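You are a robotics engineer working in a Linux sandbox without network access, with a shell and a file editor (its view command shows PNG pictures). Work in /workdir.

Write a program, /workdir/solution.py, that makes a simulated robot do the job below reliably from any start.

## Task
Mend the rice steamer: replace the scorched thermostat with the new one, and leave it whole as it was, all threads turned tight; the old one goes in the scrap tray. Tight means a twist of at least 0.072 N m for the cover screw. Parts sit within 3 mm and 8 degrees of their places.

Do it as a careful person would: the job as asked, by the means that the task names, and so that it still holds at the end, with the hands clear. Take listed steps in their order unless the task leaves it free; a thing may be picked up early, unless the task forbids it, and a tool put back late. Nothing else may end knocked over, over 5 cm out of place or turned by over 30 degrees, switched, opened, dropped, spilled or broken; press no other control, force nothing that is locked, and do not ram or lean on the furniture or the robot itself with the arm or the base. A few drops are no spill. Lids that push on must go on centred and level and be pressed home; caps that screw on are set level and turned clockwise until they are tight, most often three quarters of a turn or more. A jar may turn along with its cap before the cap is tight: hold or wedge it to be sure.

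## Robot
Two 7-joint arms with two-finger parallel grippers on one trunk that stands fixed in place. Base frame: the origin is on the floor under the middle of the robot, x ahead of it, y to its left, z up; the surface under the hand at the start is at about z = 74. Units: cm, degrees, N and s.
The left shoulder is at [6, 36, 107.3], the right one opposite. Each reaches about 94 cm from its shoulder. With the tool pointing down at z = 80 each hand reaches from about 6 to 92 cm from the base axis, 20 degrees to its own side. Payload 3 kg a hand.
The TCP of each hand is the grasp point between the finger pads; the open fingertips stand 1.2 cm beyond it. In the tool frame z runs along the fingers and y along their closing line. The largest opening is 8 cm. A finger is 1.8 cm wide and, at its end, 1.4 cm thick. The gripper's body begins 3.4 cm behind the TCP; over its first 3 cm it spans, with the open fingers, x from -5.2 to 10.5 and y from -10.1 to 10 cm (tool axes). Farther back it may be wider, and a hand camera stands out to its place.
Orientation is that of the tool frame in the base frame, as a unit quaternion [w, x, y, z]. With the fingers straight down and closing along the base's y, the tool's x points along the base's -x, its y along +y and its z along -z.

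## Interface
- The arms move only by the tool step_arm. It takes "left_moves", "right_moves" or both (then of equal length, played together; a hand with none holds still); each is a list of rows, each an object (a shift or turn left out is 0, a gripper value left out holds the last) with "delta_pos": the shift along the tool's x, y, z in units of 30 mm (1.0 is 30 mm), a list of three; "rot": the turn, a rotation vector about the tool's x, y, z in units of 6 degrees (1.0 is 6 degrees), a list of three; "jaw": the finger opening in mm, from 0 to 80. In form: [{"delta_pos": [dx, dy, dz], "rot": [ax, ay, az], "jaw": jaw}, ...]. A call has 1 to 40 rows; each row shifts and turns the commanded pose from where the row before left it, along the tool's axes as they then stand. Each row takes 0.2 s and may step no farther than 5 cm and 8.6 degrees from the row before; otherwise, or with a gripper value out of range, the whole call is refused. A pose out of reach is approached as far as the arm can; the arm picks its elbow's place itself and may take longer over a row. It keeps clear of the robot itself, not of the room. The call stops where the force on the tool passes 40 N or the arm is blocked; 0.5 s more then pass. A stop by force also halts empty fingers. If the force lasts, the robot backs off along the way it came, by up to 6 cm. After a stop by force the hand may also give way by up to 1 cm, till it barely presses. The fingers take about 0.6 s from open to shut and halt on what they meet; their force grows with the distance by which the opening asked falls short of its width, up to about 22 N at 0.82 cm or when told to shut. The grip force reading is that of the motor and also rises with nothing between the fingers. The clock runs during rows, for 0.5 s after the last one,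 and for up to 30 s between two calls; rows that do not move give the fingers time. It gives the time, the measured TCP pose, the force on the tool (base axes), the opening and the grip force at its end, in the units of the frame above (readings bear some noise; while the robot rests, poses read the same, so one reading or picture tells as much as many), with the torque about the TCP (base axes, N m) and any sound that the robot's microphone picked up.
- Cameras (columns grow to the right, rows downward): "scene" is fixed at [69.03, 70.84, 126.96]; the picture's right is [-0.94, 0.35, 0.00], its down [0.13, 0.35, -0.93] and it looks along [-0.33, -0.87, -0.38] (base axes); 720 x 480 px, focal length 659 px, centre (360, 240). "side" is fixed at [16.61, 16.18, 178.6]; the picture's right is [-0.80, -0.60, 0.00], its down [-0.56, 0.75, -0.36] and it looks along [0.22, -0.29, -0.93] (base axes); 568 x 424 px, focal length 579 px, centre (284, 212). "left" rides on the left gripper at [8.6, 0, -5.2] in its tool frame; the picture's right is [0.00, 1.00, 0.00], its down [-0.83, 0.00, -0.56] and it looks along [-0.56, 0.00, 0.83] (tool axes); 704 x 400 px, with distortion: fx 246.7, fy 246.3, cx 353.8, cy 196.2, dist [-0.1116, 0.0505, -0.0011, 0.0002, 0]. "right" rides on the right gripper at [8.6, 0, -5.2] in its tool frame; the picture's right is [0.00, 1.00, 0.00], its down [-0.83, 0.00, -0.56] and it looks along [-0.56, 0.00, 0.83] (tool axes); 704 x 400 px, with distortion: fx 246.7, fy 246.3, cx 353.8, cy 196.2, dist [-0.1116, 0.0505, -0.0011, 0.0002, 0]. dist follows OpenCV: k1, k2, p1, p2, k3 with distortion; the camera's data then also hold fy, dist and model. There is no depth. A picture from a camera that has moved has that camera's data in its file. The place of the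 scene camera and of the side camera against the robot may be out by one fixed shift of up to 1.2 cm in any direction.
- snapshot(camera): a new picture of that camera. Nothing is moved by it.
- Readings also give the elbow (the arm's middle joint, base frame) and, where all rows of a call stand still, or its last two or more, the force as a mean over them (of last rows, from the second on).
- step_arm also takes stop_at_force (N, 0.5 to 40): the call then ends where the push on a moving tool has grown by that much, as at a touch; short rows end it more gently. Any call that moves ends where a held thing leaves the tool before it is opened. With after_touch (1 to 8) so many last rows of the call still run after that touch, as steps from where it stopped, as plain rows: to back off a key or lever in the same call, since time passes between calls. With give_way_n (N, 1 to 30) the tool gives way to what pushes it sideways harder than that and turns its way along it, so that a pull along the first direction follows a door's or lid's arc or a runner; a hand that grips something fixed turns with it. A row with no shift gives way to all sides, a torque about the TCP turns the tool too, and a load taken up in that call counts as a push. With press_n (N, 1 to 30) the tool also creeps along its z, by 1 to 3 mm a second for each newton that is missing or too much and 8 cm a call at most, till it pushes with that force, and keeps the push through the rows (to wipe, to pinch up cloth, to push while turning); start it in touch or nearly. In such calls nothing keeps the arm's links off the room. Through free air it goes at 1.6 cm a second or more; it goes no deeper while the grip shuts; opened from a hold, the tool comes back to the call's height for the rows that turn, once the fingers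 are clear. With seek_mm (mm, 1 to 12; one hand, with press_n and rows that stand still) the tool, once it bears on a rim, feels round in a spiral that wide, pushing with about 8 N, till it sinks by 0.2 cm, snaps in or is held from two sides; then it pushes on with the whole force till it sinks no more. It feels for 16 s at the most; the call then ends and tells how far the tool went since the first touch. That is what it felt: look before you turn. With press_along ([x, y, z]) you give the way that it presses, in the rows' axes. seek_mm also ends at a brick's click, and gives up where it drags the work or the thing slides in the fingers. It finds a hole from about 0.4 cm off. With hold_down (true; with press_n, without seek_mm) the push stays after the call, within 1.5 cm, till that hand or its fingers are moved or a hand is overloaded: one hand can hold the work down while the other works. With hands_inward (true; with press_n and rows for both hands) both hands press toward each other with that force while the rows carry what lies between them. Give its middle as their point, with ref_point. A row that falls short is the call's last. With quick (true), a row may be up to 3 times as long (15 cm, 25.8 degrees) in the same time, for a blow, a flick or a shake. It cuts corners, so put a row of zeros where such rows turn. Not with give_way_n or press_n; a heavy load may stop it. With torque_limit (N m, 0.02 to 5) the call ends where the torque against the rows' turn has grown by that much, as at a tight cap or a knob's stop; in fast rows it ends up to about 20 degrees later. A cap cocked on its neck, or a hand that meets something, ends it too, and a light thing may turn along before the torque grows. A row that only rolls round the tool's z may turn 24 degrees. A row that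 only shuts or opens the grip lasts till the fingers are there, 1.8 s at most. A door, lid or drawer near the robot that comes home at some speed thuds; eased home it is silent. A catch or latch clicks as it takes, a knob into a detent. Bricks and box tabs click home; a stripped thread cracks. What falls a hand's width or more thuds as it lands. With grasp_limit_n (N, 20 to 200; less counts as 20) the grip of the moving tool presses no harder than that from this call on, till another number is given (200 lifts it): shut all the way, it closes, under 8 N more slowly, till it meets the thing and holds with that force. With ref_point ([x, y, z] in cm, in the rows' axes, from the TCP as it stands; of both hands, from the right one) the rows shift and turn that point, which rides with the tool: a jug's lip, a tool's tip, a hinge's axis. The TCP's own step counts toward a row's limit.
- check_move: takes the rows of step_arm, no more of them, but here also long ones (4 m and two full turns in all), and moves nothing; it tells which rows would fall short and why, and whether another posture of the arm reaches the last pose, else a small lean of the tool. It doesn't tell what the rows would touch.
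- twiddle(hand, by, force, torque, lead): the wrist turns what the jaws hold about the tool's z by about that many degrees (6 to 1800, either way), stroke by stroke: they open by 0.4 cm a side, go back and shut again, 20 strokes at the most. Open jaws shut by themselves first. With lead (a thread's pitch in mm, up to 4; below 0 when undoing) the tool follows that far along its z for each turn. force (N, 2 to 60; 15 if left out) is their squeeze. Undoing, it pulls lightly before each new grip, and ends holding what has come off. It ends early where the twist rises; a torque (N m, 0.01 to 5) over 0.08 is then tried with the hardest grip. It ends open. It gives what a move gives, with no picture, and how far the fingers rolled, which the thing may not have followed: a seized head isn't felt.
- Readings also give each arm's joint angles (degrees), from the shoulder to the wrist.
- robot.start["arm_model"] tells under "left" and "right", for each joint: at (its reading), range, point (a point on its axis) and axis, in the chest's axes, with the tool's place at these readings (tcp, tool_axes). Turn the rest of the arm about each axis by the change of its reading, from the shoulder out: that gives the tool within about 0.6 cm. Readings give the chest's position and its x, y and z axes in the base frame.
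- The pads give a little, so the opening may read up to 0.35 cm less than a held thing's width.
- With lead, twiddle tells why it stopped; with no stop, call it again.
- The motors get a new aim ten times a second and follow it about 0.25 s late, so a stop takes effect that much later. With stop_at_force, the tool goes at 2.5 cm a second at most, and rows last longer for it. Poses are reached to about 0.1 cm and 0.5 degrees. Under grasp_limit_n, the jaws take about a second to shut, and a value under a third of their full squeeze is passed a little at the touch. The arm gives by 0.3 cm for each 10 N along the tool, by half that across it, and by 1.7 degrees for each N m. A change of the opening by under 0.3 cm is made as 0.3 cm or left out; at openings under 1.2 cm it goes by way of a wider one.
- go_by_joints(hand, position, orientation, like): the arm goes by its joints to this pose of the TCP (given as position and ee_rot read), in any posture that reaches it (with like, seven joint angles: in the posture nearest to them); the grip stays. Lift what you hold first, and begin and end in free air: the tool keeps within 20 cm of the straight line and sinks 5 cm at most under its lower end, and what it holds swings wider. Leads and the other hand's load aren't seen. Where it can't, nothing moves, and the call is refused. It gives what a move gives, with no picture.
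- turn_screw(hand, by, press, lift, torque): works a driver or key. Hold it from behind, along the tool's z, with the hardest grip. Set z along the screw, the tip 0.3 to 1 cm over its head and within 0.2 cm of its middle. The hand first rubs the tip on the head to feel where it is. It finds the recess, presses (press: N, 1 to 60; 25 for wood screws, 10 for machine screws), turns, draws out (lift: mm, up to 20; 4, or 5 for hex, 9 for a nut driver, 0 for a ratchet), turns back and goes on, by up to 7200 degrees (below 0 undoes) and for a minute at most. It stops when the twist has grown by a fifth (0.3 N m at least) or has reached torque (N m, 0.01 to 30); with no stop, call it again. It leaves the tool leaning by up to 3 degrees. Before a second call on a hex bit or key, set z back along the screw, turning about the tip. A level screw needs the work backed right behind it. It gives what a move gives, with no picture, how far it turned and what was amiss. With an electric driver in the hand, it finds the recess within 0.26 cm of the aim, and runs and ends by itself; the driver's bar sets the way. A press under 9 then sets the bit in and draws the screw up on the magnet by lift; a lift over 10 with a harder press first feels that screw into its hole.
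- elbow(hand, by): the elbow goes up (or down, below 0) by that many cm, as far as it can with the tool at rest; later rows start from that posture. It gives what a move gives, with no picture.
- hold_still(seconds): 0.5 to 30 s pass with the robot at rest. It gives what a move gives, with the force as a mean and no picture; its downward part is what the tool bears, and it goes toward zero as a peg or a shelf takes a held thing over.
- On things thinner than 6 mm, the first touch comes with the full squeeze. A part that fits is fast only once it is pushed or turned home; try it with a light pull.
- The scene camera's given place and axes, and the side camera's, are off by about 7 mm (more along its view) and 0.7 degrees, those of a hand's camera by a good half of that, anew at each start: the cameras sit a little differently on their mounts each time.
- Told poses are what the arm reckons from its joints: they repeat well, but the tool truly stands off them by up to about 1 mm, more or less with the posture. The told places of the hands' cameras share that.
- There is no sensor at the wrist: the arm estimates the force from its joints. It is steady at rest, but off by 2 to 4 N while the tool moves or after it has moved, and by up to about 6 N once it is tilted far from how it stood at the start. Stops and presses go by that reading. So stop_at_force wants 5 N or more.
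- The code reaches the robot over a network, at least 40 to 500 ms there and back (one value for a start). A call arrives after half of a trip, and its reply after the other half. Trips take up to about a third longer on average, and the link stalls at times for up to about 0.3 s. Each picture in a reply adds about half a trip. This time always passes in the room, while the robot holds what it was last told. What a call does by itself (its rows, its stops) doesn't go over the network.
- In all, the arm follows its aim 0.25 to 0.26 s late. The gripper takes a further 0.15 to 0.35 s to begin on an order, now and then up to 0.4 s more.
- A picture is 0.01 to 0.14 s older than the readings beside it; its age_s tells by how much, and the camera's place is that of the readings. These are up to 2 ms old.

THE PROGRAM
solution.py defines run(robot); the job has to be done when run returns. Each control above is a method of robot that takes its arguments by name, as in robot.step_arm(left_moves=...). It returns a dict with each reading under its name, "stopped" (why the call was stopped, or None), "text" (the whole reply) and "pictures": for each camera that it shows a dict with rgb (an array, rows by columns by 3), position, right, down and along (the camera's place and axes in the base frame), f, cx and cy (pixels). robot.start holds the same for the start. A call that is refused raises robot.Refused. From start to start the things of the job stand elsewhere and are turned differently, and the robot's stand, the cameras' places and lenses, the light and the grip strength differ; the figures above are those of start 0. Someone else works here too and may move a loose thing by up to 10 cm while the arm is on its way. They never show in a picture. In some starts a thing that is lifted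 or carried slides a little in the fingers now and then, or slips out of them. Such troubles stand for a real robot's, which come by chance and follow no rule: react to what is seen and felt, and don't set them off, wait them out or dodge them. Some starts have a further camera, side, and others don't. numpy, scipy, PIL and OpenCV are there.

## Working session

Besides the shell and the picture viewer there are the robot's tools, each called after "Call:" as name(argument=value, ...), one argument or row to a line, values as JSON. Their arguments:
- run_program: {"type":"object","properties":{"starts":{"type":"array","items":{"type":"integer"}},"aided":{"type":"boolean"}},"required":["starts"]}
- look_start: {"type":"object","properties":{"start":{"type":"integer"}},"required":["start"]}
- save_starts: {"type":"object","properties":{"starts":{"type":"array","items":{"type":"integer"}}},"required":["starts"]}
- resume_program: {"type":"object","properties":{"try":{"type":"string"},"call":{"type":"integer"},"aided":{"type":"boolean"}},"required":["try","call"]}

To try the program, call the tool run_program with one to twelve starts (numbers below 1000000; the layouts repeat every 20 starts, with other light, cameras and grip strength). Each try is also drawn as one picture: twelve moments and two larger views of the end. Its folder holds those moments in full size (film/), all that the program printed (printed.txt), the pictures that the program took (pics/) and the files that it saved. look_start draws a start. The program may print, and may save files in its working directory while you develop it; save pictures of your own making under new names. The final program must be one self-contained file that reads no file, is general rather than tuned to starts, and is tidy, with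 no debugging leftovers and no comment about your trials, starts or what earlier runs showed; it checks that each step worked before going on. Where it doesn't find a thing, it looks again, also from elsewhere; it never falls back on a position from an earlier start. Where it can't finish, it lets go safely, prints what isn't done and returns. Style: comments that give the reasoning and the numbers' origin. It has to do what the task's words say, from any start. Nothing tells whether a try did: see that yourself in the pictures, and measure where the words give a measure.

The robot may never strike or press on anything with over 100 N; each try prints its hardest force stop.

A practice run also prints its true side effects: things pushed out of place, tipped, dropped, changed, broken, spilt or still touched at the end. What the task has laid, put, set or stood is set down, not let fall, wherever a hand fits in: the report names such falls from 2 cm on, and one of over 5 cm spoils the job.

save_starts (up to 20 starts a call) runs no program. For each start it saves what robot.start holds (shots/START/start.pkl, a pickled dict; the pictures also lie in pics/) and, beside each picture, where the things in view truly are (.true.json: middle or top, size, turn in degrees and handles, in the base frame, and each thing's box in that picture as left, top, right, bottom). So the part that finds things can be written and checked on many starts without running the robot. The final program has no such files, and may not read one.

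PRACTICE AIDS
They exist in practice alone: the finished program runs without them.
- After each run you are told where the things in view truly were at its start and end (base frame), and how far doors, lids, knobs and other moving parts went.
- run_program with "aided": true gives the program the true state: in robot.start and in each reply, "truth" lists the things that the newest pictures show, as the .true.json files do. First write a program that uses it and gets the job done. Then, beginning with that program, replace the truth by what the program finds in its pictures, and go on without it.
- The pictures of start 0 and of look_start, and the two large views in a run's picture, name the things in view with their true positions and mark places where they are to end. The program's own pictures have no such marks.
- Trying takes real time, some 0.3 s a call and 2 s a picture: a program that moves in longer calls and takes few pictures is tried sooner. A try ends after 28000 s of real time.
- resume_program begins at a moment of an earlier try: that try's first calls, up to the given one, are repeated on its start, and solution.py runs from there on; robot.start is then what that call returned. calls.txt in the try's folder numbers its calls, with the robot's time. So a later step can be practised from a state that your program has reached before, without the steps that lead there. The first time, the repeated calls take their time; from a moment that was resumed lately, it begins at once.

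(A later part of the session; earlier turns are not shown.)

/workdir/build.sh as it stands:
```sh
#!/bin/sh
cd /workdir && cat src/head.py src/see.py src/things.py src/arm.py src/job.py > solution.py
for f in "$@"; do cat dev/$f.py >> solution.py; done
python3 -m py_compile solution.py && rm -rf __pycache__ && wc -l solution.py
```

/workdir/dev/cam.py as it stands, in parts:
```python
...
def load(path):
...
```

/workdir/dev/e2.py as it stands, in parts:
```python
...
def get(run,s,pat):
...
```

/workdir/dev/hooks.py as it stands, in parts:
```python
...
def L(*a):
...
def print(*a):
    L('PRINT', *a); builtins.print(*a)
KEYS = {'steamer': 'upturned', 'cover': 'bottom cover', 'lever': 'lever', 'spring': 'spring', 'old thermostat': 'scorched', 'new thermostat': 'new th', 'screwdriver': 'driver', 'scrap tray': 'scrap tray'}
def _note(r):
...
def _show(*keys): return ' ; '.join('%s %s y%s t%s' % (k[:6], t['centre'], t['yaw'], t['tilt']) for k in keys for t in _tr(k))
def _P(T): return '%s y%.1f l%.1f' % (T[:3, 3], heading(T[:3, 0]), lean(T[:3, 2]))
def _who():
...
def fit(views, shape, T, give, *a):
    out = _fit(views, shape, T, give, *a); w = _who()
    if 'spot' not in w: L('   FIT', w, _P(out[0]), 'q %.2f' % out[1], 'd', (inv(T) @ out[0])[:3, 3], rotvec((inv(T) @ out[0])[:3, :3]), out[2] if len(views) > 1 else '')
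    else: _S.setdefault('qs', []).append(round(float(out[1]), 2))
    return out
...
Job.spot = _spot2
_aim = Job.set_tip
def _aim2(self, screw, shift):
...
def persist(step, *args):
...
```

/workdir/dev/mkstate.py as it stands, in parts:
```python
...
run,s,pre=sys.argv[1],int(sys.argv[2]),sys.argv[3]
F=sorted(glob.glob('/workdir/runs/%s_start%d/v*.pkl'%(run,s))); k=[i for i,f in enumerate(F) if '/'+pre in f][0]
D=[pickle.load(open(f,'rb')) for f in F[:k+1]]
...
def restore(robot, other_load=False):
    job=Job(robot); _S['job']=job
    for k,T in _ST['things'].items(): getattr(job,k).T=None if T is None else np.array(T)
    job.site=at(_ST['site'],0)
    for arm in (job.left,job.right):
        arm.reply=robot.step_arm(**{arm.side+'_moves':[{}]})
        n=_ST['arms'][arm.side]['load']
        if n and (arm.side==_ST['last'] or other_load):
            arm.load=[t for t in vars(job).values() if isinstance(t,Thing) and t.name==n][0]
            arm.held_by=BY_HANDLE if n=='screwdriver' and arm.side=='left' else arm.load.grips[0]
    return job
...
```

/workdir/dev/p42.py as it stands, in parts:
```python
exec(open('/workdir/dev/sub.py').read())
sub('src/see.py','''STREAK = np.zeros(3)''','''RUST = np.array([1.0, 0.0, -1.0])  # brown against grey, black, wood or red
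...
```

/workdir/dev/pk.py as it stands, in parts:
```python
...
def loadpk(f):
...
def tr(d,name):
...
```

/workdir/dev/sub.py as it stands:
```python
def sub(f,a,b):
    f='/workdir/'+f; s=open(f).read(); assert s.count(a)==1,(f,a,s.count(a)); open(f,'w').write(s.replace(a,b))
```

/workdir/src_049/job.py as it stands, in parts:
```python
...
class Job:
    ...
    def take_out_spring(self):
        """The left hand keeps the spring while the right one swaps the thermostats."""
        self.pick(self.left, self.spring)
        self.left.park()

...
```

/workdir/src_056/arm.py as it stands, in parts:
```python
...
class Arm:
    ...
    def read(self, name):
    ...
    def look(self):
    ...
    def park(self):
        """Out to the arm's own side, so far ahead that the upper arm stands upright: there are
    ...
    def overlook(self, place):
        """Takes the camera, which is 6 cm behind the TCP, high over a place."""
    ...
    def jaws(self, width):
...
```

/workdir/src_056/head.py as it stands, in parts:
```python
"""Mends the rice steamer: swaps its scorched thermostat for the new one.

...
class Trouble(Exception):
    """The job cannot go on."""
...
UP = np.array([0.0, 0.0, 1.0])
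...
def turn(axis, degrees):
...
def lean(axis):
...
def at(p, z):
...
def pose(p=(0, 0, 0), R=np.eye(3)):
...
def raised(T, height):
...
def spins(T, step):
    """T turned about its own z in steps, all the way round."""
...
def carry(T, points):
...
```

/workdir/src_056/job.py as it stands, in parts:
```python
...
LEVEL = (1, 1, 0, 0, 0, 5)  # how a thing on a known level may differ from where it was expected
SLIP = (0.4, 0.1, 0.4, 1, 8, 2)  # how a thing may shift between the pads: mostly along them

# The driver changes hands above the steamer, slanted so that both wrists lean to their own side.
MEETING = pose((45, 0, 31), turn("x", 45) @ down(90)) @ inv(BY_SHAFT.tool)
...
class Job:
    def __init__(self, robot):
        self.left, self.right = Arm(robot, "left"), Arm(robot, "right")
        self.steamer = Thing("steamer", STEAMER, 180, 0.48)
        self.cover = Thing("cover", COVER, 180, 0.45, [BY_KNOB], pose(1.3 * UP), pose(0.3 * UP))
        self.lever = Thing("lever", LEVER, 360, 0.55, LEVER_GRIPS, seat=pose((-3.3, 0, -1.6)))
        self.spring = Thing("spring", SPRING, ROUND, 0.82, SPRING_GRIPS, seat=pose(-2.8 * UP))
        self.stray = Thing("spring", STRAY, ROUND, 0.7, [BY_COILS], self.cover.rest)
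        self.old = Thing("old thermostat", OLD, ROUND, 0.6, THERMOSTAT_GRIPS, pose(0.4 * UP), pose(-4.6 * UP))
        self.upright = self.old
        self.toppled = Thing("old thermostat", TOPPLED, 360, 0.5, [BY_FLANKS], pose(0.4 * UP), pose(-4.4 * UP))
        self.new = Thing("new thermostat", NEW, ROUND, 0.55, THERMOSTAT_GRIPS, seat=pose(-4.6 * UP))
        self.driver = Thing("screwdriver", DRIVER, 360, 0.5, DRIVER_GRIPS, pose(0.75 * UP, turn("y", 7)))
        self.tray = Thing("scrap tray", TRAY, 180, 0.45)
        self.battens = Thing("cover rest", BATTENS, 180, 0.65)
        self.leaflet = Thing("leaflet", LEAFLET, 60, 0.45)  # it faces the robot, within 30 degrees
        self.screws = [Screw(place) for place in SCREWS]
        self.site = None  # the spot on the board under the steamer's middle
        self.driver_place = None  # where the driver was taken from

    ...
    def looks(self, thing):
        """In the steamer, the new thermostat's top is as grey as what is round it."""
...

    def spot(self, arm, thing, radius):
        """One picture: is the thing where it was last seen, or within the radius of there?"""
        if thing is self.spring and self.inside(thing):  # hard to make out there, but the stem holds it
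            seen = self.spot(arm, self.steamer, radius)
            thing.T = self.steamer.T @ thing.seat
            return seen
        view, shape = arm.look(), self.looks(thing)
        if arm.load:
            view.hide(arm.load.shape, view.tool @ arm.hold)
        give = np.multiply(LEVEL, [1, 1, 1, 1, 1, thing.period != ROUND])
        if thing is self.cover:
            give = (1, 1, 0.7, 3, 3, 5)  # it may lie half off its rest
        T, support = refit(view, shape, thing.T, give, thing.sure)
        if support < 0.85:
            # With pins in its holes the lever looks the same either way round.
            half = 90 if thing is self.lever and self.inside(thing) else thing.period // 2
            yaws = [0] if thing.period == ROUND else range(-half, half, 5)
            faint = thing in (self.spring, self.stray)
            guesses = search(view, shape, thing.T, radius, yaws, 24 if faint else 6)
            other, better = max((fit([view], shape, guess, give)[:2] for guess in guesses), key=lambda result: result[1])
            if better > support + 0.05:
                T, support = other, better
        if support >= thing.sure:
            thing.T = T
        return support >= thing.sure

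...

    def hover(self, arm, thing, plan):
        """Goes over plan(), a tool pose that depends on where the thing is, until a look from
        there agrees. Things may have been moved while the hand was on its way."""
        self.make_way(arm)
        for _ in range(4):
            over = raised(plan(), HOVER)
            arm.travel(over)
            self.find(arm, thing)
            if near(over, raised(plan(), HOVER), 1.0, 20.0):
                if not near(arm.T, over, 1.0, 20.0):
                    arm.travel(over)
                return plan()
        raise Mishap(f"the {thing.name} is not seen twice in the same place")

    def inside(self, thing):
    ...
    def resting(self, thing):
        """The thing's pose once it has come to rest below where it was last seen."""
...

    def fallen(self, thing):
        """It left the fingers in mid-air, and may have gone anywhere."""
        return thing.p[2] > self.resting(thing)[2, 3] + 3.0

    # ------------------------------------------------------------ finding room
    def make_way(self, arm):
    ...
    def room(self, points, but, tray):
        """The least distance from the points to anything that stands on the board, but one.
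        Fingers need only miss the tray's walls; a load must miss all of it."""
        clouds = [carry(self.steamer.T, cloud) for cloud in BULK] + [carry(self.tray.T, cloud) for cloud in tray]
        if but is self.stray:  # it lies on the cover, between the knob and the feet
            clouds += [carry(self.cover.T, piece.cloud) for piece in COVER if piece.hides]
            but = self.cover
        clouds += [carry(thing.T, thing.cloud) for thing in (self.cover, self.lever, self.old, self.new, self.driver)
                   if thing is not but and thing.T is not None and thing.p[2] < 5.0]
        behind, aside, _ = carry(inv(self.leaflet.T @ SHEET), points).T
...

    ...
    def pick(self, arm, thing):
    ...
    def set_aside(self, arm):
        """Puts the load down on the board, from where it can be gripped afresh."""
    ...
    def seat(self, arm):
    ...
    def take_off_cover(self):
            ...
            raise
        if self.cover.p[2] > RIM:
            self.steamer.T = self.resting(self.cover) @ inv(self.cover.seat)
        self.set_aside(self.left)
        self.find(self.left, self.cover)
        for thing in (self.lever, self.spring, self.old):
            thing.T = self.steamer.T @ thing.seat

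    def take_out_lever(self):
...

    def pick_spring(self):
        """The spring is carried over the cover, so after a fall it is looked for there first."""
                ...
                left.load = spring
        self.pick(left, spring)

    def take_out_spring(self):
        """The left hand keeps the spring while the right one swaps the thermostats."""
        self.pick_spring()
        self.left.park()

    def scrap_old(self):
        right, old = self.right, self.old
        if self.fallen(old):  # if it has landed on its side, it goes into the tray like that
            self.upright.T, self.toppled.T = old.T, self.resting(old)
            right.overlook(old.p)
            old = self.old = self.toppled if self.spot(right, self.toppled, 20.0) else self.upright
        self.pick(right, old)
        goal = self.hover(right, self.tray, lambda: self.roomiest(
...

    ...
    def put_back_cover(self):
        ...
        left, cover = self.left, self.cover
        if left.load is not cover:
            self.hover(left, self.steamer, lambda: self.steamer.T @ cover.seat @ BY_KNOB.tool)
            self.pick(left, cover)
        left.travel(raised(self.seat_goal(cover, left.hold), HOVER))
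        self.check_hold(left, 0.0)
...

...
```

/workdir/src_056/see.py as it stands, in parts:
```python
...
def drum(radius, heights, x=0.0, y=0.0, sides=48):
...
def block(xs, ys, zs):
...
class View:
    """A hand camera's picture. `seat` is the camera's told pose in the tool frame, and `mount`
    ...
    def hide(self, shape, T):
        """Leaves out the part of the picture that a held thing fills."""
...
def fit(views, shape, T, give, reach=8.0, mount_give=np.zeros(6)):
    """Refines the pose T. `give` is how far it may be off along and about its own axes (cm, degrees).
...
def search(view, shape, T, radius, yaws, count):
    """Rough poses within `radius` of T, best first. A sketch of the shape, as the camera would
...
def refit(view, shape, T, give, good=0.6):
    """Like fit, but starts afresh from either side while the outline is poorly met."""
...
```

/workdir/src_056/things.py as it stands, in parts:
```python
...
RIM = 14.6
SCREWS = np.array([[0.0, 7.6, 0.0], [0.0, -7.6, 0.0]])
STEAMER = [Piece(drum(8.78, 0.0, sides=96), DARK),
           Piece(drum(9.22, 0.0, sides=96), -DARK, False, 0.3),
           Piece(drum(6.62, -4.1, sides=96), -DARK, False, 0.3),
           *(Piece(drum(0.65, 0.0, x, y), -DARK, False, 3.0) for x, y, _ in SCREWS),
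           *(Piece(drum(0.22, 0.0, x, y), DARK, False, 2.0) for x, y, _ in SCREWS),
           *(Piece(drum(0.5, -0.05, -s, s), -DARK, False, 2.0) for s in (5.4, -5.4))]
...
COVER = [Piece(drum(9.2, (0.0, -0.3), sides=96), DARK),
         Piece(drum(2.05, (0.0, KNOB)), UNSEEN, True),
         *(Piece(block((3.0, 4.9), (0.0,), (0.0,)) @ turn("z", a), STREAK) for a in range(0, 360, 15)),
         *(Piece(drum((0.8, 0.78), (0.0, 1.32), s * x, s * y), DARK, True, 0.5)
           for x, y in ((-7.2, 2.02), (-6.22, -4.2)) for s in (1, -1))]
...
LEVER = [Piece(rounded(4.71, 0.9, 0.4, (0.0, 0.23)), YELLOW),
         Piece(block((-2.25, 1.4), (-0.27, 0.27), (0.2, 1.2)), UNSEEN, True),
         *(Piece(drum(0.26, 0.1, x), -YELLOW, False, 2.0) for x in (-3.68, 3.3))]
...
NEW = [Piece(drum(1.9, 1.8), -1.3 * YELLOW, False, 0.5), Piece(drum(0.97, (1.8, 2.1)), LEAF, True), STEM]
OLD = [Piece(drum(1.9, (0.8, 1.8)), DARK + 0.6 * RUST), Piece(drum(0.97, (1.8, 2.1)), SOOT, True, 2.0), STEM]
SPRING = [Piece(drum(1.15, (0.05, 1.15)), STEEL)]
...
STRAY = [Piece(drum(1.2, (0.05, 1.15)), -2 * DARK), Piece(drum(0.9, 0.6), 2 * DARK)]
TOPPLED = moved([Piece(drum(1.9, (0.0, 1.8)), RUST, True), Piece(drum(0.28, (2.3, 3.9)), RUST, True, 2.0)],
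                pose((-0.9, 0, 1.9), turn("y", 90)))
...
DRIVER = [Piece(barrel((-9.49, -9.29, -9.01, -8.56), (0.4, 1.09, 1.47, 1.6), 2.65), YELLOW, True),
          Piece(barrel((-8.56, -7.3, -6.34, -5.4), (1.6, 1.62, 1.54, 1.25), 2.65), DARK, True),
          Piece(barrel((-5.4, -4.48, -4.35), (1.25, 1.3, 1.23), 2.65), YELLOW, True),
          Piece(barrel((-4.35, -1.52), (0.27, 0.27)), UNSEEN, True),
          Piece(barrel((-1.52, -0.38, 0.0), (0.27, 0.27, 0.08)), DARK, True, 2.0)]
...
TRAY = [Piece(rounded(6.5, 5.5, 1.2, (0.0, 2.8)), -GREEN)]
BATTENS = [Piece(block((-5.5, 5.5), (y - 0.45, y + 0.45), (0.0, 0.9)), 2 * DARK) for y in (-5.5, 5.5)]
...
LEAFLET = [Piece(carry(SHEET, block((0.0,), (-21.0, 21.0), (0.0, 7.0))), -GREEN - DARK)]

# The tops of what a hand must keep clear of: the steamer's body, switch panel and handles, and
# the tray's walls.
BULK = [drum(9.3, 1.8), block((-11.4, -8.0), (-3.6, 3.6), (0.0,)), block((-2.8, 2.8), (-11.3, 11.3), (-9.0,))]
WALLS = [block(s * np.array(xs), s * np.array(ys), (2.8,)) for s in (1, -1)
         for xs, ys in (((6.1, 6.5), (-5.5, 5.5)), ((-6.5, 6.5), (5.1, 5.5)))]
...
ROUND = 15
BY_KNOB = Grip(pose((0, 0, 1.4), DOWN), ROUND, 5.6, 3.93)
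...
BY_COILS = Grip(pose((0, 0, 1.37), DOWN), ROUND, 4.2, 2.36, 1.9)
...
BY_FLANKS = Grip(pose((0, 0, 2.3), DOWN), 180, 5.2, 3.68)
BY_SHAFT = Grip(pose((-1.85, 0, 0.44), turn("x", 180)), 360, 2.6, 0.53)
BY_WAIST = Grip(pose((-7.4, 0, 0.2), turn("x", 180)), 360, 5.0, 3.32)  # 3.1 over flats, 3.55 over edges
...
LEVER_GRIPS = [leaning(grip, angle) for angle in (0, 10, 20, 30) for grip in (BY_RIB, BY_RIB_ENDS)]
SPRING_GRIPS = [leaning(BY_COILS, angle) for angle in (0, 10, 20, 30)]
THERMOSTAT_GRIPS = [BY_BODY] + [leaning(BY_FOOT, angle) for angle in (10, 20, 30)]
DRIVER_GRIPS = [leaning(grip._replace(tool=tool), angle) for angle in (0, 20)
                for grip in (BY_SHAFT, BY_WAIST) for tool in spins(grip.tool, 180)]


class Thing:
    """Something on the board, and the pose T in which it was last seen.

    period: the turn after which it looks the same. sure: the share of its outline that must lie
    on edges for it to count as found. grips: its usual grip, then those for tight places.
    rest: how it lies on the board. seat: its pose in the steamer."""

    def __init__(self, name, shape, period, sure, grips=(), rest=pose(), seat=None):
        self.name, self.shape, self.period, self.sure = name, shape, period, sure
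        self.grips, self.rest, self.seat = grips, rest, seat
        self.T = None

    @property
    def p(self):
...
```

```bash
cd /workdir && cat > /tmp/ed1.py <<'EOF'
exec(open('/workdir/dev/sub.py').read())
sub('src/things.py','''class Thing:
    """Something on the board, and the pose T in which it was last seen.

    period: the turn after which it looks the same. sure: the share of its outline that must lie
    on edges for it to count as found. grips: its usual grip, then those for tight places.
    rest: how it lies on the board. seat: its pose in the steamer."""

    def __init__(self, name, shape, period, sure, grips=(), rest=pose(), seat=None):
        self.name, self.shape, self.period, self.sure = name, shape, period, sure
        self.grips, self.rest, self.seat = grips, rest, seat
        self.T = None
''','''# One way in which a thing may be met. period: the turn after which it looks the same. sure: the
# share of its outline that must lie on edges for it to count as found. grips: its usual grip, then
# those for tight places. rest: how it lies on the board. seat: its pose in the steamer.
Form = namedtuple("Form", "shape period sure grips rest seat", defaults=((), pose(), None))


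class Thing:
    """Something on the board, with the form and the pose T in which it was last seen."""

    def __init__(self, name, *forms):
        self.name, self.forms, self.T = name, forms, None
        self.become(forms[0])

    def become(self, form):
        self.shape, self.period, self.sure, self.grips, self.rest, self.seat = form
''')
sub('src/things.py','''                for grip in (BY_SHAFT, BY_WAIST) for tool in spins(grip.tool, 180)]


# One way''','''                for grip in (BY_SHAFT, BY_WAIST) for tool in spins(grip.tool, 180)]

# One way''')
sub('src/things.py','''# The tops of what a hand must keep clear of: the steamer's body, switch panel and handles, and
# the tray's walls.
BULK = [drum(9.3, 1.8), block((-11.4, -8.0), (-3.6, 3.6), (0.0,)), block((-2.8, 2.8), (-11.3, 11.3), (-9.0,))]
''','''# The tops of what a hand must keep clear of: the steamer's body, switch panel and handles; the
# cover's knob, feet and screw heads; and the tray's walls.
BULK = [drum(9.3, 1.8), block((-11.4, -8.0), (-3.6, 3.6), (0.0,)), block((-2.8, 2.8), (-11.3, 11.3), (-9.0,))]
STUDS = [piece.cloud for piece in COVER if piece.hides] + [drum(0.5, 0.6, x, y) for x, y, _ in SCREWS]
''')
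s=open('src/job.py').read()
a=s.index('        self.steamer = Thing('); b=s.index('        self.screws = [Screw')
s=s[:a]+'''        self.steamer = Thing("steamer", Form(STEAMER, 180, 0.48))
        self.cover = Thing("cover", Form(COVER, 180, 0.45, [BY_KNOB], pose(1.3 * UP), pose(0.3 * UP)))
        self.lever = Thing("lever", Form(LEVER, 360, 0.55, LEVER_GRIPS, seat=pose((-3.3, 0, -1.6))))
        self.spring = Thing("spring", Form(SPRING, ROUND, 0.82, SPRING_GRIPS, seat=pose(-2.8 * UP)),
                            Form(STRAY, ROUND, 0.7, [BY_COILS], self.cover.rest, pose(-2.8 * UP)))
        self.old = Thing("old thermostat", Form(OLD, ROUND, 0.6, THERMOSTAT_GRIPS, pose(0.4 * UP), pose(-4.6 * UP)),
                         Form(TOPPLED, 360, 0.5, [BY_FLANKS], pose(0.4 * UP), pose(-4.4 * UP)))
        self.new = Thing("new thermostat", Form(NEW, ROUND, 0.55, THERMOSTAT_GRIPS, seat=pose(-4.6 * UP)))
        self.driver = Thing("screwdriver", Form(DRIVER, 360, 0.5, DRIVER_GRIPS, pose(0.75 * UP, turn("y", 7))))
        self.tray = Thing("scrap tray", Form(TRAY, 180, 0.45))
        self.battens = Thing("cover rest", Form(BATTENS, 180, 0.65))
        self.leaflet = Thing("leaflet", Form(LEAFLET, 60, 0.45))  # it faces the robot, within 30 degrees
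'''+s[b:]
a=s.index('    def spot(self'); b=s.index('    def hover(self')
s=s[:a]+'''    def match(self, view, thing, radius):
        """The thing's best pose within the radius of its last, and the share of its outline that is met."""
        shape, give = self.looks(thing), np.multiply(LEVEL, [1, 1, 1, 1, 1, thing.period != ROUND])
        if thing is self.cover:
            give = (1, 1, 0.7, 3, 3, 5)  # it may lie half off its rest
        T, support = refit(view, shape, thing.T, give, thing.sure)
        if support < 0.85:
            # With pins in its holes the lever looks the same either way round.
            half = 90 if thing is self.lever and self.inside(thing) else thing.period // 2
            yaws = [0] if thing.period == ROUND else range(-half, half, 5)
            guesses = search(view, shape, thing.T, radius, yaws, 24 if thing is self.spring else 6)
            other, better = max((fit([view], shape, guess, give)[:2] for guess in guesses), key=lambda result: result[1])
            if better > support + 0.05:
                return other, better
        return T, support

    def spot(self, arm, thing, radius):
        """One picture: is the thing where it was last seen, or within the radius of there?"""
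        if thing is self.spring and self.inside(thing):  # hard to make out there, but the stem holds it
            seen = self.spot(arm, self.steamer, radius)
            thing.T = self.steamer.T @ thing.seat
            return seen
        view = arm.look()
        if arm.load:
            view.hide(arm.load.shape, view.tool @ arm.hold)
        T, support = self.match(view, thing, radius)
        if support >= thing.sure:
            thing.T = T
        return support >= thing.sure

    def find(self, arm, thing, radius=13.0):
        """Looks from where the hand is and then, if need be, from other places."""
        if self.spot(arm, thing, radius):
            return
        for shift in LOOKOUTS:
            arm.overlook(thing.p[:2] + shift)
            if self.spot(arm, thing, radius + 5):
                return
        raise Trouble(f"the {thing.name} cannot be found")

    def landings(self, thing):
        """How and where a thing may have come down: a form, a pose, and a radius round that."""
        for form in thing.forms:
            if form.shape is STRAY:
                yield form, pose(self.cover.p), 8.5
                continue
            aside = (thing.p - self.steamer.p) * [1, 1, 0]
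            yield form, pose(self.site + aside * max(12.0 / norm(aside), 1.0)) @ form.rest, 25.0
            if form.seat is not None:
                yield form, pose(self.steamer.p + form.seat[2, 3] * UP), 9.0

    def recover(self, arm, thing):
        """Finds a thing that fell. It may have bounced to any side, so it is looked for from all
        round, and the clearest sighting counts. That may be aslant: a look from above follows."""
        place, landings = thing.p[:2], list(self.landings(thing))
        sightings = [(0.0, thing.forms[0], self.resting(thing))]
        for shift in LOOKOUTS:
            arm.overlook(place + shift)
            view = arm.look()
            for form, thing.T, radius in landings:
                thing.become(form)
                thing.T, support = self.match(view, thing, radius)
                if abs(thing.p[2] - self.resting(thing)[2, 3]) < 3.0:  # on the right side of the rim
                    sightings.append((support - form.sure, form, thing.T))
        _, form, thing.T = max(sightings, key=lambda sighting: sighting[0])
        thing.become(form)
        arm.overlook(thing.p)
        self.find(arm, thing)

'''+s[b:]
open('src/job.py','w').write(s)
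sub('src/job.py','''SLIP = (0.4, 0.1, 0.4, 1, 8, 2)  # how a thing may shift between the pads: mostly along them
''','''SLIP = (0.4, 0.1, 0.4, 1, 8, 2)  # how a thing may shift between the pads: mostly along them
LOOKOUTS = ((0, 0), (3, -9), (3, 9), (9, 0), (-12, 0))  # above a place, and all round it
''')
sub('src/job.py','''        if but is self.stray:  # it lies on the cover, between the knob and the feet
            clouds += [carry(self.cover.T, piece.cloud) for piece in COVER if piece.hides]
            but = self.cover
''','''        if but.shape is STRAY:  # it lies on the cover
            clouds += [carry(self.cover.T, cloud) for cloud in STUDS]
            but = self.cover
''')
sub('src/job.py','''        self.make_way(arm)
        arm.jaws(thing.grips[0].jaw)
        fallen, thing.T = self.fallen(thing), self.resting(thing)
        if fallen:  # the first look may be aslant, so a second one follows from above
            self.find(arm, thing, 20.0)
            arm.overlook(thing.p)
            self.find(arm, thing, 20.0)
        self.hover(''','''        self.make_way(arm)
        if thing.p[2] > self.resting(thing)[2, 3] + 3.0:  # it left the fingers in mid-air
            self.recover(arm, thing)
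        else:
            thing.T = self.resting(thing)
        arm.jaws(thing.grips[0].jaw)
        self.hover(''')
sub('src/job.py','''    def fallen(self, thing):
        """It left the fingers in mid-air, and may have gone anywhere."""
        return thing.p[2] > self.resting(thing)[2, 3] + 3.0

''','')
sub('src/job.py','''        if self.cover.p[2] > RIM:
            self.steamer.T = self.resting(self.cover) @ inv(self.cover.seat)
        self.set_aside(self.left)
        self.find(self.left, self.cover)
        for thing in (self.lever, self.spring, self.old):
            thing.T = self.steamer.T @ thing.seat
''','''        if self.lever.T is None:  # where the cover first comes off is where the steamer now stands
            self.steamer.T = self.resting(self.cover) @ inv(self.cover.seat)
            for thing in (self.lever, self.spring, self.old):
                thing.T = self.steamer.T @ thing.seat
        self.set_aside(self.left)
        self.find(self.left, self.cover)
''')
s=open('src/job.py').read()
a=s.index('    def pick_spring(self'); b=s.index('    def take_out_spring')
s=s[:a]+s[b:]
open('src/job.py','w').write(s)
sub('src/job.py','''        self.pick_spring()
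        self.left.park()''','''        self.pick(self.left, self.spring)
        self.left.park()''')
sub('src/job.py','''        self.pick_spring()
''','''        self.pick(left, spring)
''')
sub('src/job.py','''        if self.fallen(old):  # if it has landed on its side, it goes into the tray like that
            self.upright.T, self.toppled.T = old.T, self.resting(old)
            right.overlook(old.p)
            old = self.old = self.toppled if self.spot(right, self.toppled, 20.0) else self.upright
''','')
sub('src/job.py','''        if left.load is not cover:
            self.hover(left, self.steamer, lambda: self.steamer.T @ cover.seat @ BY_KNOB.tool)
            self.pick(left, cover)
''','''        if not left.load and cover.p[2] < RIM / 2:
            self.hover(left, self.steamer, lambda: self.steamer.T @ cover.seat @ BY_KNOB.tool)
        self.pick(left, cover)
''')
EOF
python3 /tmp/ed1.py && ./build.sh && cat dev/t_room.py | head -30; ls runs/056_start198/*.pkl | tail -12; ls runs/056_start199/*.pkl | tail -10
```

```text
1311 solution.py
exec(open('/workdir/dev/e2.py').read())
class R: pass
def mkjob(d,run=None,s=None):
    import types
    Arm.__init__=lambda s,r,side: setattr(s,'side',side)
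    j=Job(None)
    for k,T in d['things'].items(): getattr(j,k).T=T
    j.site=at(j.steamer.p,0)
    if run:
        v=get(run,s,'v*_r_survey_spot')[0]['v']; j.right.look=lambda: v; j.right.load=None; j.find_leaflet()
    return j
if __name__=='__main__':
  for run,S in (('031',range(120,132)),('033',(132,133,134,135,136,137,138,139,142,146,148,149)),('040',(146,152,153,155,157,159,160,161,162,163,164,165)),('029',(104,))):
    for s in S:
        o=str(s)
        for pat,k in (('v*r_undo_spot','driver'),('v*r_tighten_spot','driver'),('v*r_put-in_spot','new'),('v*r_put-in_spot','lever'),('v*put-back-cover_spot','cover')):
            F=sorted(glob.glob('/workdir/runs/%s_start%d/%s.pkl'%(run,s,pat)))
            if not F or not k: continue
            d=loadpk(F[0]); j=mkjob(d,run,s); t=getattr(j,k)
            if k=='new':
                L=tr(d,'new th')
                if L: t.T=pose(at(L['centre'],0))
                o+=' %s leaf %s %.0f'%((t.p-j.site)[:2].round(1),(j.leaflet.p-j.site)[:2].round(1),heading(j.leaflet.T[:3,0]))
            g,goal=j.choose_grip(t)
            o+=' | %s g%d %.1f y%.0f'%(k[:3],[x is g for x in t.grips].index(True),j.leeway(goal,t,g),heading(-goal[:3,0]))
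        print(o)
runs/056_start198/v091_r_scrap-old_spot.pkl
runs/056_start198/v092_r_scrap-old_spot.pkl
runs/056_start198/v093_r_scrap-old_spot.pkl
runs/056_start198/v094_r_put-in_spot.pkl
runs/056_start198/v095_r_put-in_spot.pkl
runs/056_start198/v096_r_put-in_spot.pkl
runs/056_start198/v097_r_put-in_spot.pkl
runs/056_start198/v098_r_put-in_spot.pkl
runs/056_start198/v099_r_put-in_spot.pkl
runs/056_start198/v100_r_put-in_spot.pkl
runs/056_start198/v101_r_put-in_spot.pkl
runs/056_start198/v102_r_put-in_spot.pkl
runs/056_start199/v045_l_undo_set_tip.pkl
runs/056_start199/v046_r_return-driver_hand_over.pkl
runs/056_start199/v047_r_return-driver_spot.pkl
runs/056_start199/v048_l_take-off-cover_spot.pkl
runs/056_start199/v049_l_take-off-cover_spot.pkl
runs/056_start199/v050_l_take-off-cover_spot.pkl
runs/056_start199/v051_l_take-off-cover_spot.pkl
runs/056_start199/v052_l_take-off-cover_spot.pkl
runs/056_start199/v053_l_take-off-cover_spot.pkl
runs/056_start199/v054_l_take-off-cover_spot.pkl
```

```bash
cd /workdir && cat > dev/t_rec.py <<'EOF'
exec(open('/workdir/dev/e2.py').read())
import time,re
KEYS = {'cover': 'bottom cover', 'lever': 'lever', 'spring': 'spring', 'old': 'scorched', 'new': 'new th', 'driver': 'driver'}
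def mkjob(d):
    Arm.__init__=lambda s,r,side: setattr(s,'side',side)
    j=Job(None)
    for k,T in d['things'].items():
        if hasattr(j,k): getattr(j,k).T=T
    j.site=at(j.steamer.p,0)
    return j
def replay(run,s,first,n,key,steamer=None):
    F=sorted(glob.glob('/workdir/runs/%s_start%d/v*.pkl'%(run,s))); k=[i for i,f in enumerate(F) if '/'+first in f][0]
    D=[loadpk(f) for f in F[k:k+n]]
    for d in D: d['v']=View(d['pic'],d['tool'],d['seat'],d['mount'],d['gap'])
    j=mkjob(D[0]); thing=getattr(j,key); land=list(j.landings(thing))
    print('==',run,s,key,'last',thing.p,'steamer',j.steamer.p)
    for f,d in zip(F[k:],D):
        t=tr(d,KEYS[key]) if d.get('truth') else None
        o=f.split('/')[-1][:4]+' tcp %s'%d['tool'][:3,3].round(0); t0=time.process_time()
        for form,thing.T,radius in land:
            thing.become(form); thing.T,q=j.match(d['v'],thing,radius)
            ok=abs(thing.p[2]-j.resting(thing)[2,3])<3
            o+=' | %s l%.0f %+.2f%s'%(thing.p.round(1),lean(thing.T[:3,2]),q-form.sure,'' if ok else 'x')
        print(o,'%.0fs'%(time.process_time()-t0),(t['centre'],t['tilt']) if t else '')
if __name__=='__main__':
    replay(sys.argv[1],int(sys.argv[2]),sys.argv[3],int(sys.argv[4]),sys.argv[5])
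EOF
for r in 056_start198 056_start199 049_start181 049_start176 041_start162 049_start183 055_start188 055_start184 049_start180 041_start146 038_start146 033_start146; do echo $r; grep -A400 "slipped" runs/$r/log.txt | grep -E "slipped|LOOK" | awk '/slipped/{printf "\n  %s %s:", $6,$7; n=0; next} n<3{printf " %s",$3; n++}' ; echo; done
```

```text
056_start198

  new thermostat: v095_r_put-in_spot v096_r_put-in_spot v097_r_put-in_spot
056_start199

  screwdriver slipped: v022_r_undo_spot v023_l_undo_hand_over v024_l_undo_gauge_driver
  cover slipped: v049_l_take-off-cover_spot v050_l_take-off-cover_spot v051_l_take-off-cover_spot
049_start181

  cover slipped: v054_l_take-off-cover_spot v055_l_take-off-cover_spot v056_l_take-off-cover_spot
049_start176

  spring slipped: v060_l_put-back-spring_spot v061_l_put-back-spring_spot v062_l_put-back-spring_spot
041_start162

  old thermostat: v059_r_scrap-old_spot v060_r_scrap-old_spot v061_r_scrap-old_spot
049_start183

  screwdriver slipped: v022_r_undo_spot
055_start188

  old thermostat: v075_r_scrap-old_spot v076_r_scrap-old_spot v077_r_scrap-old_spot
  new thermostat: v083_r_put-in_spot v084_r_put-in_spot v085_r_put-in_spot
  new thermostat: v086_r_put-in_spot v087_r_put-in_spot v088_r_put-in_seat
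055_start184

  lever slipped: v052_r_take-out-lever_spot v053_r_take-out-lever_spot v054_r_take-out-lever_spot
049_start180

  lever slipped: v051_r_take-out-lever_spot v052_r_take-out-lever_spot v053_r_take-out-lever_spot
041_start146

  screwdriver slipped: v047_r_return-driver_spot v048_r_return-driver_spot v049_r_return-driver_spot
038_start146

  screwdriver slipped: v056_r_undo_spot v057_r_undo_spot v058_r_undo_spot
033_start146

  lever slipped: v051_r_take-out-lever_spot v052_r_take-out-lever_spot v053_r_take-out-lever_spot
  old thermostat: v056_r_scrap-old_spot v057_r_scrap-old_spot v058_r_scrap-old_spot
  new thermostat: v061_r_put-in_spot v062_r_put-in_spot v063_r_put-in_spot
```

```bash
cd /workdir && (python3 dev/t_rec.py 056 198 v095 8 new; python3 dev/t_rec.py 056 199 v049 6 cover; python3 dev/t_rec.py 049 181 v054 6 cover ) 2>&1 | cut -c1-220 > /tmp/a.txt & cd /workdir; (python3 dev/t_rec.py 049 176 v060 6 spring; python3 dev/t_rec.py 041 162 v059 3 old; python3 dev/t_rec.py 055 188 v075 3 old;  python3 dev/t_rec.py 055 184 v052 3 lever; python3 dev/t_rec.py 038 146 v056 5 driver) 2>&1 | cut -c1-220 > /tmp/b.txt; wait; cat /tmp/a.txt /tmp/b.txt
```

```text
== 056 198 new last [61.39  1.04 10.  ] steamer [57.89  8.38 14.6 ]
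v095 tcp [61.  1. 22.] | [63.8 -4.1  0. ] l0 +0.23 | [63.3  4.4 10. ] l0 -0.11 0s ([63.7, -4.0, 77.1], 0)
v096 tcp [67.  1. 28.] | [63.7 -4.2  0. ] l0 +0.41 | [64.4  4.4 10. ] l0 -0.10 0s ([63.7, -4.0, 77.1], 0)
v097 tcp [ 57. -12.  28.] | [63.7 -4.2  0. ] l0 +0.45 | [63.9  3.6 10. ] l0 +0.03 0s ([63.7, -4.0, 77.1], 0)
v098 tcp [ 57. -12.  28.] | [63.7 -4.2  0. ] l0 +0.45 | [50.7  7.1 10. ] l0 +0.06 0s ([63.7, -4.0, 77.1], 0)
v099 tcp [ 60. -21.  28.] | [63.8 -4.2  0. ] l0 +0.45 | [50.7  7.4 10. ] l0 -0.00 0s ([63.7, -4.0, 77.1], 0)
v100 tcp [60. -3. 28.] | [63.8 -4.2  0. ] l0 +0.45 | [64.4  5.  10. ] l0 +0.04 0s ([63.7, -4.0, 77.1], 0)
v101 tcp [ 66. -12.  28.] | [63.7 -4.2  0. ] l0 +0.45 | [65.1  5.8 10. ] l0 +0.07 0s ([63.7, -4.0, 77.1], 0)
v102 tcp [ 45. -12.  28.] | [63.8 -4.2  0. ] l0 +0.45 | [51.4 11.6 10. ] l0 +0.10 0s ([63.7, -4.0, 77.1], 0)
== 056 199 cover last [49.2  27.55  1.3 ] steamer [47.98 13.54 14.6 ]
v049 tcp [49. 28. 22.] | [61.  22.6  2. ] l3 -0.26 | [48.4 13.2 14.3] l2 -0.11 6s ([48.9, 21.7, 90.9], 10)
v050 tcp [55. 28. 28.] | [54.  18.1  1. ] l8 -0.24x | [48.9 21.6 15. ] l10 +0.40 6s ([48.9, 21.7, 90.9], 10)
v051 tcp [58. 18. 28.] | [48.4 27.3  2. ] l2 -0.25 | [48.9 21.6 15. ] l10 +0.43 6s ([48.9, 21.7, 90.9], 10)
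v052 tcp [58. 37. 28.] | [48.9 23.3  2.5] l7 -0.24 | [48.9 21.6 15. ] l10 +0.27 6s ([48.9, 21.7, 90.9], 10)
v053 tcp [64. 28. 28.] | [48.  27.3  0.3] l8 -0.26 | [48.9 21.6 15. ] l10 +0.27 6s ([48.9, 21.7, 90.9], 10)
v054 tcp [43. 28. 28.] | [60.  19.8  1.4] l3 -0.12 | [48.5 12.9 13.6] l0 +0.01 5s ([48.9, 21.7, 90.9], 10)
== 049 181 cover last [59.6  25.28  1.3 ] steamer [57.93  8.27 14.6 ]
v054 tcp [60. 25. 22.] | [58.5 30.2  1.8] l1 -0.06 | [58.3  7.3 14.1] l1 +0.08 5s ([58.5, 30.3, 76.1], 180)
v055 tcp [66. 25. 28.] | [58.5 30.1  1.7] l1 -0.11 | [57.8  7.3 13.6] l1 +0.14 5s ([58.5, 30.3, 76.1], 180)
v056 tcp [69. 16. 28.] | [58.5 30.2  1.8] l0 -0.19 | [57.6  7.8 13.6] l0 +0.06 5s ([58.5, 30.3, 76.1], 180)
v057 tcp [69. 34. 28.] | [58.5 30.1  1.8] l0 -0.08 | [57.6  6.8 13.6] l1 +0.08 5s ([58.5, 30.3, 76.1], 180)
v058 tcp [74. 26. 28.] | [58.5 30.2  1.7] l1 -0.17 | [57.3  7.5 13.9] l1 +0.15 4s ([58.5, 30.3, 76.1], 180)
v059 tcp [54. 25. 28.] | [58.5 30.1  1.8] l0 -0.10 | [58.4  7.3 13.7] l1 +0.11 4s ([58.5, 30.3, 76.1], 180)
== 049 176 spring last [53.38 20.43  0.  ] steamer [52.82  8.28 14.6 ]
v060 tcp [53. 20. 24.] | [51.8 18.4  0. ] l0 -0.19 | [57.7  4.9 11.8] l0 -0.35 | [53.9 24.4  1.3] l0 +0.13 1s ([53.7, 24.3, 77.3], 10)
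v061 tcp [59. 20. 28.] | [54.3 18.4  0. ] l0 -0.06 | [45.7 10.2 11.8] l0 -0.40 | [54.2 35.7  1.3] l0 -0.17 1s ([53.7, 24.3, 77.3], 10)
v062 tcp [62. 11. 28.] | [52.4 19.5  0. ] l0 -0.34 | [46.9 12.3 11.8] l0 -0.32 | [53.8 24.4  1.3] l0 -0.07 1s ([53.7, 24.3, 77.3], 10)
v063 tcp [62. 29. 28.] | [54.1 18.   0. ] l0 -0.19 | [45.7 10.3 11.8] l0 -0.37 | [53.7 24.3  1.3] l0 +0.20 1s ([53.7, 24.3, 77.3], 10)
v064 tcp [68. 20. 28.] | [53.8 18.4  0. ] l0 -0.17 | [49.7 15.4 11.8] l0 -0.08 | [53.5 24.4  1.3] l0 +0.05 1s ([53.7, 24.3, 77.3], 10)
v065 tcp [47. 20. 28.] | [54.6 18.3  0. ] l0 -0.05 | [56.1 15.3 11.8] l0 -0.20 | [53.9 24.3  1.3] l0 +0.22 1s 
== 041 162 old last [47.92 13.13 10.  ] steamer [47.88 13.32 14.6 ]
v059 tcp [48. 13. 22.] | [41.5 -7.   0.4] l0 -0.27 | [47.9 13.2 10. ] l0 -0.29 | [54.8 13.5  0.4] l0 -0.18x | [47.7 13.1 10.2] l0 +0.19 6s ([48.4, 14.1, 87.1], 90)
v060 tcp [48. 13. 18.] | [52.4 26.5  0.4] l0 -0.24 | [47.9 13.2 10. ] l0 -0.33 | [49.8  0.9  0.4] l0 -0.18 | [47.7 13.1 10.2] l0 +0.16 5s ([48.4, 14.1, 87.1], 90)
v061 tcp [54. 13. 28.] | [32.1  7.5  0.4] l0 -0.19 | [48.  13.2 10. ] l0 -0.27 | [47.9 13.6  0.4] l0 +0.05x | [47.9 13.1 10.2] l0 +0.37 6s ([48.4, 14.1, 87.1], 90)
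== 055 188 old last [52.94 13.3  13.05] steamer [52.9  13.38 14.6 ]
v075 tcp [58. 13. 28.] | [ 55.  -18.2   0.4] l0 -0.28 | [52.9 13.3 10. ] l0 +0.40 | [64.   1.3  0.4] l0 -0.17 | [52.4 13.2 10.2] l0 -0.25 6s 
v076 tcp [58. 13. 28.] | [37.3  7.6  0.4] l0 -0.24 | [52.9 13.3 10. ] l0 +0.39 | [ 63.7 -17.5   0.4] l0 -0.17 | [52.4 13.2 10.2] l0 -0.25 6s 
v077 tcp [58. 13. 28.] | [37.3  7.6  0.4] l0 -0.25 | [52.9 13.3 10. ] l0 +0.33 | [ 63.7 -17.5   0.4] l0 -0.17 | [52.3 13.3 10.2] l0 -0.26 5s 
== 055 184 lever last [59.09 -9.75  0.  ] steamer [57.84 13.52 14.6 ]
v052 tcp [ 59. -10.  22.] | [60.1 -5.7  0. ] l0 -0.04 | [57.6 13.5 13. ] l0 -0.44 3s 
v053 tcp [ 65. -10.  28.] | [44.2  5.9  0. ] l0 -0.22 | [57.6 19.3 13. ] l0 -0.32 3s 
v054 tcp [ 68. -19.  28.] | [58.2 -5.6  0. ] l0 -0.34 | [57.7 14.1 13. ] l0 -0.51 3s 
== 038 146 driver last [57.69 21.14  0.75] steamer [57.65 13.55 14.6 ]
v056 tcp [ 55. -31.  28.] | [49.3 42.1  0.6] l7 -0.08 1s ([43.8, 24.3, 76.1], 154)
v057 tcp [62. 11. 28.] | [39.4 26.4  0.8] l7 +0.14 1s ([43.8, 24.3, 76.1], 154)
v058 tcp [62. 11. 28.] | [39.5 26.4  0.8] l7 +0.14 1s ([43.8, 24.3, 76.1], 154)
v059 tcp [62. 11. 28.] | [39.4 26.4  0.8] l7 +0.15 1s ([43.8, 24.3, 76.1], 154)
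v060 tcp [62. 11. 28.] | [39.4 26.3  0.8] l7 +0.15 1s ([43.8, 24.3, 76.1], 154)
```

```bash
cd /workdir && cat dev/x11.py; sed -i "s/for k,T in _ST\['things'\].items(): getattr(job,k).T=None if T is None else np.array(T)/for k,T in _ST['things'].items():\n        if hasattr(job,k): getattr(job,k).T=None if T is None else np.array(T)/" dev/mkstate.py; grep -B6 -A3 "cover slipped" runs/056_start199/log.txt | cut -c1-200; t=$(grep "cover slipped" runs/056_start199/log.txt | head -1 | awk '{print $1}'); grep -nE " ($((t-1))|$t|$((t+1))|$((t+2))|$((t+3)))\.[0-9]" runs/056_start199/calls.txt | cut -c1-120 | head
```

```text
def run(robot):
    job = restore(robot); l, r = job.left, job.right
    try:
        job.pick(r, job.driver); job.driver_place = job.driver.T
        job.set_down(r, pose(job.site + (-14.5, -15.5, 0), turn("z", -30)) @ job.driver.rest @ inv(r.hold))
        G = job.driver.grips
        for k in (7, 2):
            job.driver.grips = [G[0], G[k]]
            job.choose_grip = lambda thing: (G[k], thing.T @ G[k].tool)
            L('LEEWAY', job.leeway(job.driver.T @ G[k].tool, job.driver, G[k]))
            try: job.pick(r, job.driver)
            except Mishap as m: print(m)
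            del job.choose_grip
        job.driver.grips = G
        persist(job.fetch_driver)
        persist(job.return_driver)
    except Exception:
        L(traceback.format_exc()); builtins.print(traceback.format_exc()[-900:])
    L('END')
  549     l grasp/close/jaws n2 [47.96 13.47 16.28] y0.1 F [-1.  -0.7  2.6] Tz -0.08 gap 3.94 J[17  3 11] J7 28.6 E[ 15  32 138]    
  550     l lift/grasp/close n1 [47.96 13.47 16.28] y-0.0 F [-0.2 -0.8  1.9] Tz -0.07 gap 3.94 J[17  3 11] J7 28.6 E[ 15  32 139]    
  552     l take_off_cover/pick/lift n5 [48.01 13.48 17.06] y-0.0 F [-0.2 -0.7 -1.4] Tz 0.03 gap 3.94 J[17  2 11] J7 28.4 E[ 14  32 139]  bottom [48.0, 13.5, 91.5] y-90.0 t0  
  554     l pick/lift/move n5 [47.9  13.55 19.34] y0.1 F [-0.9 -0.4 -1.3] Tz -0.15 gap 3.94 J[17 -1 11] J7 27.7 E[ 13  32 139]  bottom [47.9, 13.5, 93.7] y-90.0 t0  
  555     l set_aside/set_down/travel n4 [47.93 13.51 22.01] y0.1 F [-1.  -0.4 -0.7] Tz 0.06 gap 3.94 J[17 -4 11] J7 27.2 E[ 11  33 139]  bottom [47.9, 13.5, 96.4] y-90.0 t0  
  556     l set_down/travel/move n8 [49.18 27.55 22.06] y-0.1 F [-1.5 -1.1  0.7] Tz -0.13 gap 0.0 J[ 10 -10   1] J7 10.6 E[  9  35 140]   STOP in row 4 the held thing left the tool; the commanded pose
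  556 PRINT Trying again: the cover slipped out of the fingers.
  558     l take_off_cover/pick/jaws n2 [49.24 27.56 22.03] y-0.1 F [-1.  -1.   0.7] Tz -0.13 gap 5.64 J[ 10 -10   2] J7 10.7 E[  9  35 140]    
  558    LOOK v049_l_take-off-cover_spot drift 0.027
  558   MISS cover [49.2  27.55  1.3 ] y-0.1 l0.0 moved 0.00 [0.07, 0.08, 0.08, 0.07, 0.06, 0.08, 0.07, 0.07, 0.07, 0.07, 0.08, 0.07, 0.08, 0.16, 0.17, 0.18, 0.17, 0.14, 0.18] 2.8s bottom [48.9, 21.7,
298:298 555.1 s step_arm
299:299 556.5 s step_arm
300:300 558.2 s step_arm
301:301 558.3 s snapshot
```

```bash
cd /workdir && python3 dev/mkstate.py 056 199 v049 && cat > dev/x13.py <<'EOF'

def run(robot):
    job = restore(robot); l, r = job.left, job.right
    try:
        job.find_leaflet = None; job.leaflet.T = job.leaflet.T if job.leaflet.T is not None else pose(job.site + (16, -26, 0))
        job.cover.T = raised(job.cover.T, 19.0)
        for thing in (job.lever, job.spring, job.old): thing.T = job.steamer.T @ thing.seat
        persist(job.take_off_cover)
        persist(job.take_out_lever)
    except Exception:
        L(traceback.format_exc()); builtins.print(traceback.format_exc()[-900:])
    L('END')
EOF
python3 - <<'EOF'
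exec(open('/workdir/dev/sub.py').read())
sub('/workdir/dev/hooks.py','''_aim = Job.set_tip''','''_match = Job.match
def _match2(self, view, thing, radius):
    T, q = _match(self, view, thing, radius)
    if 'recover' in _who() and 'spot' not in _who(): L('  MATCH', thing.name, len(thing.shape), _P(T), '%+.2f' % (q - thing.sure), _show(KEYS.get(thing.name, '?')))
    return T, q
Job.match = _match2
_aim = Job.set_tip''')
sub('/workdir/dev/hooks.py',"if 'spot' not in w: L(","if 'spot' not in w and 'match' not in w: L(")
EOF
./build.sh hooks st x13
```

```text
1423 solution.pyTraceback (most recent call last):
  File "<stdin>", line 2, in <module>
  File "<string>", line 2, in sub
FileNotFoundError: [Errno 2] No such file or directory: '/workdir//workdir/dev/hooks.py'
```

Call:
resume_program(
  try="056_start199",
  call=300,
  aided=true,
)

```text
start 199: the program ran to its end; ended at 682 s after 64 calls; force stops 0; side effects: none; picture: runs/057_start199/film.png
truly, at the start (base frame, cm): new thermostat middle [55.7, -6.3, 77.1], turned -14.0 degrees; rice steamer bottom cover middle [47.8, 13.5, 90.7], turned -90.0 degrees; cover screw middle [47.8, 21.1, 89.9], turned -90.0 degrees; cover screw middle [47.8, 5.9, 89.9], turned -90.0 degrees; scrap top [37.8, -12.0, 75.6], turned -90.0 degrees; rice steamer leaflet middle [80.4, -8.7, 87.3], turned -90.0 degrees; upturned rice steamer middle [46.7, 13.5, 82.9], turned -90.0 degrees
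truly, at the end (base frame, cm): new thermostat middle [55.7, -6.3, 77.1], turned -14.0 degrees; thermostat spring middle [48.0, 13.7, 87.6], turned -89.0 degrees; switch lever middle [50.4, -18.9, 75.8], turned -90.0 degrees; rice steamer bottom cover middle [50.3, 37.0, 77.1], turned -90.0 degrees; cover screw middle [50.4, 44.7, 76.3], turned 72.0 degrees; cover screw middle [50.3, 29.5, 76.3], turned -43.0 degrees; scorched thermostat middle [48.0, 13.6, 87.1], turned -90.0 degrees; scrap top [37.8, -12.0, 75.6], turned -90.0 degrees; scrap tray middle [37.8, -12.0, 76.6], turned -90.0 degrees; stubby screwdriver middle [31.8, 4.4, 76.8], turned -90.0 degrees; rice steamer leaflet middle [80.4, -8.7, 87.3], turned -90.0 degrees; upturned rice steamer middle [46.9, 13.5, 82.9], turned -90.0 degrees; rice steamer job board middle [44.8, 13.5, 75.1], turned -90.0 degrees
```

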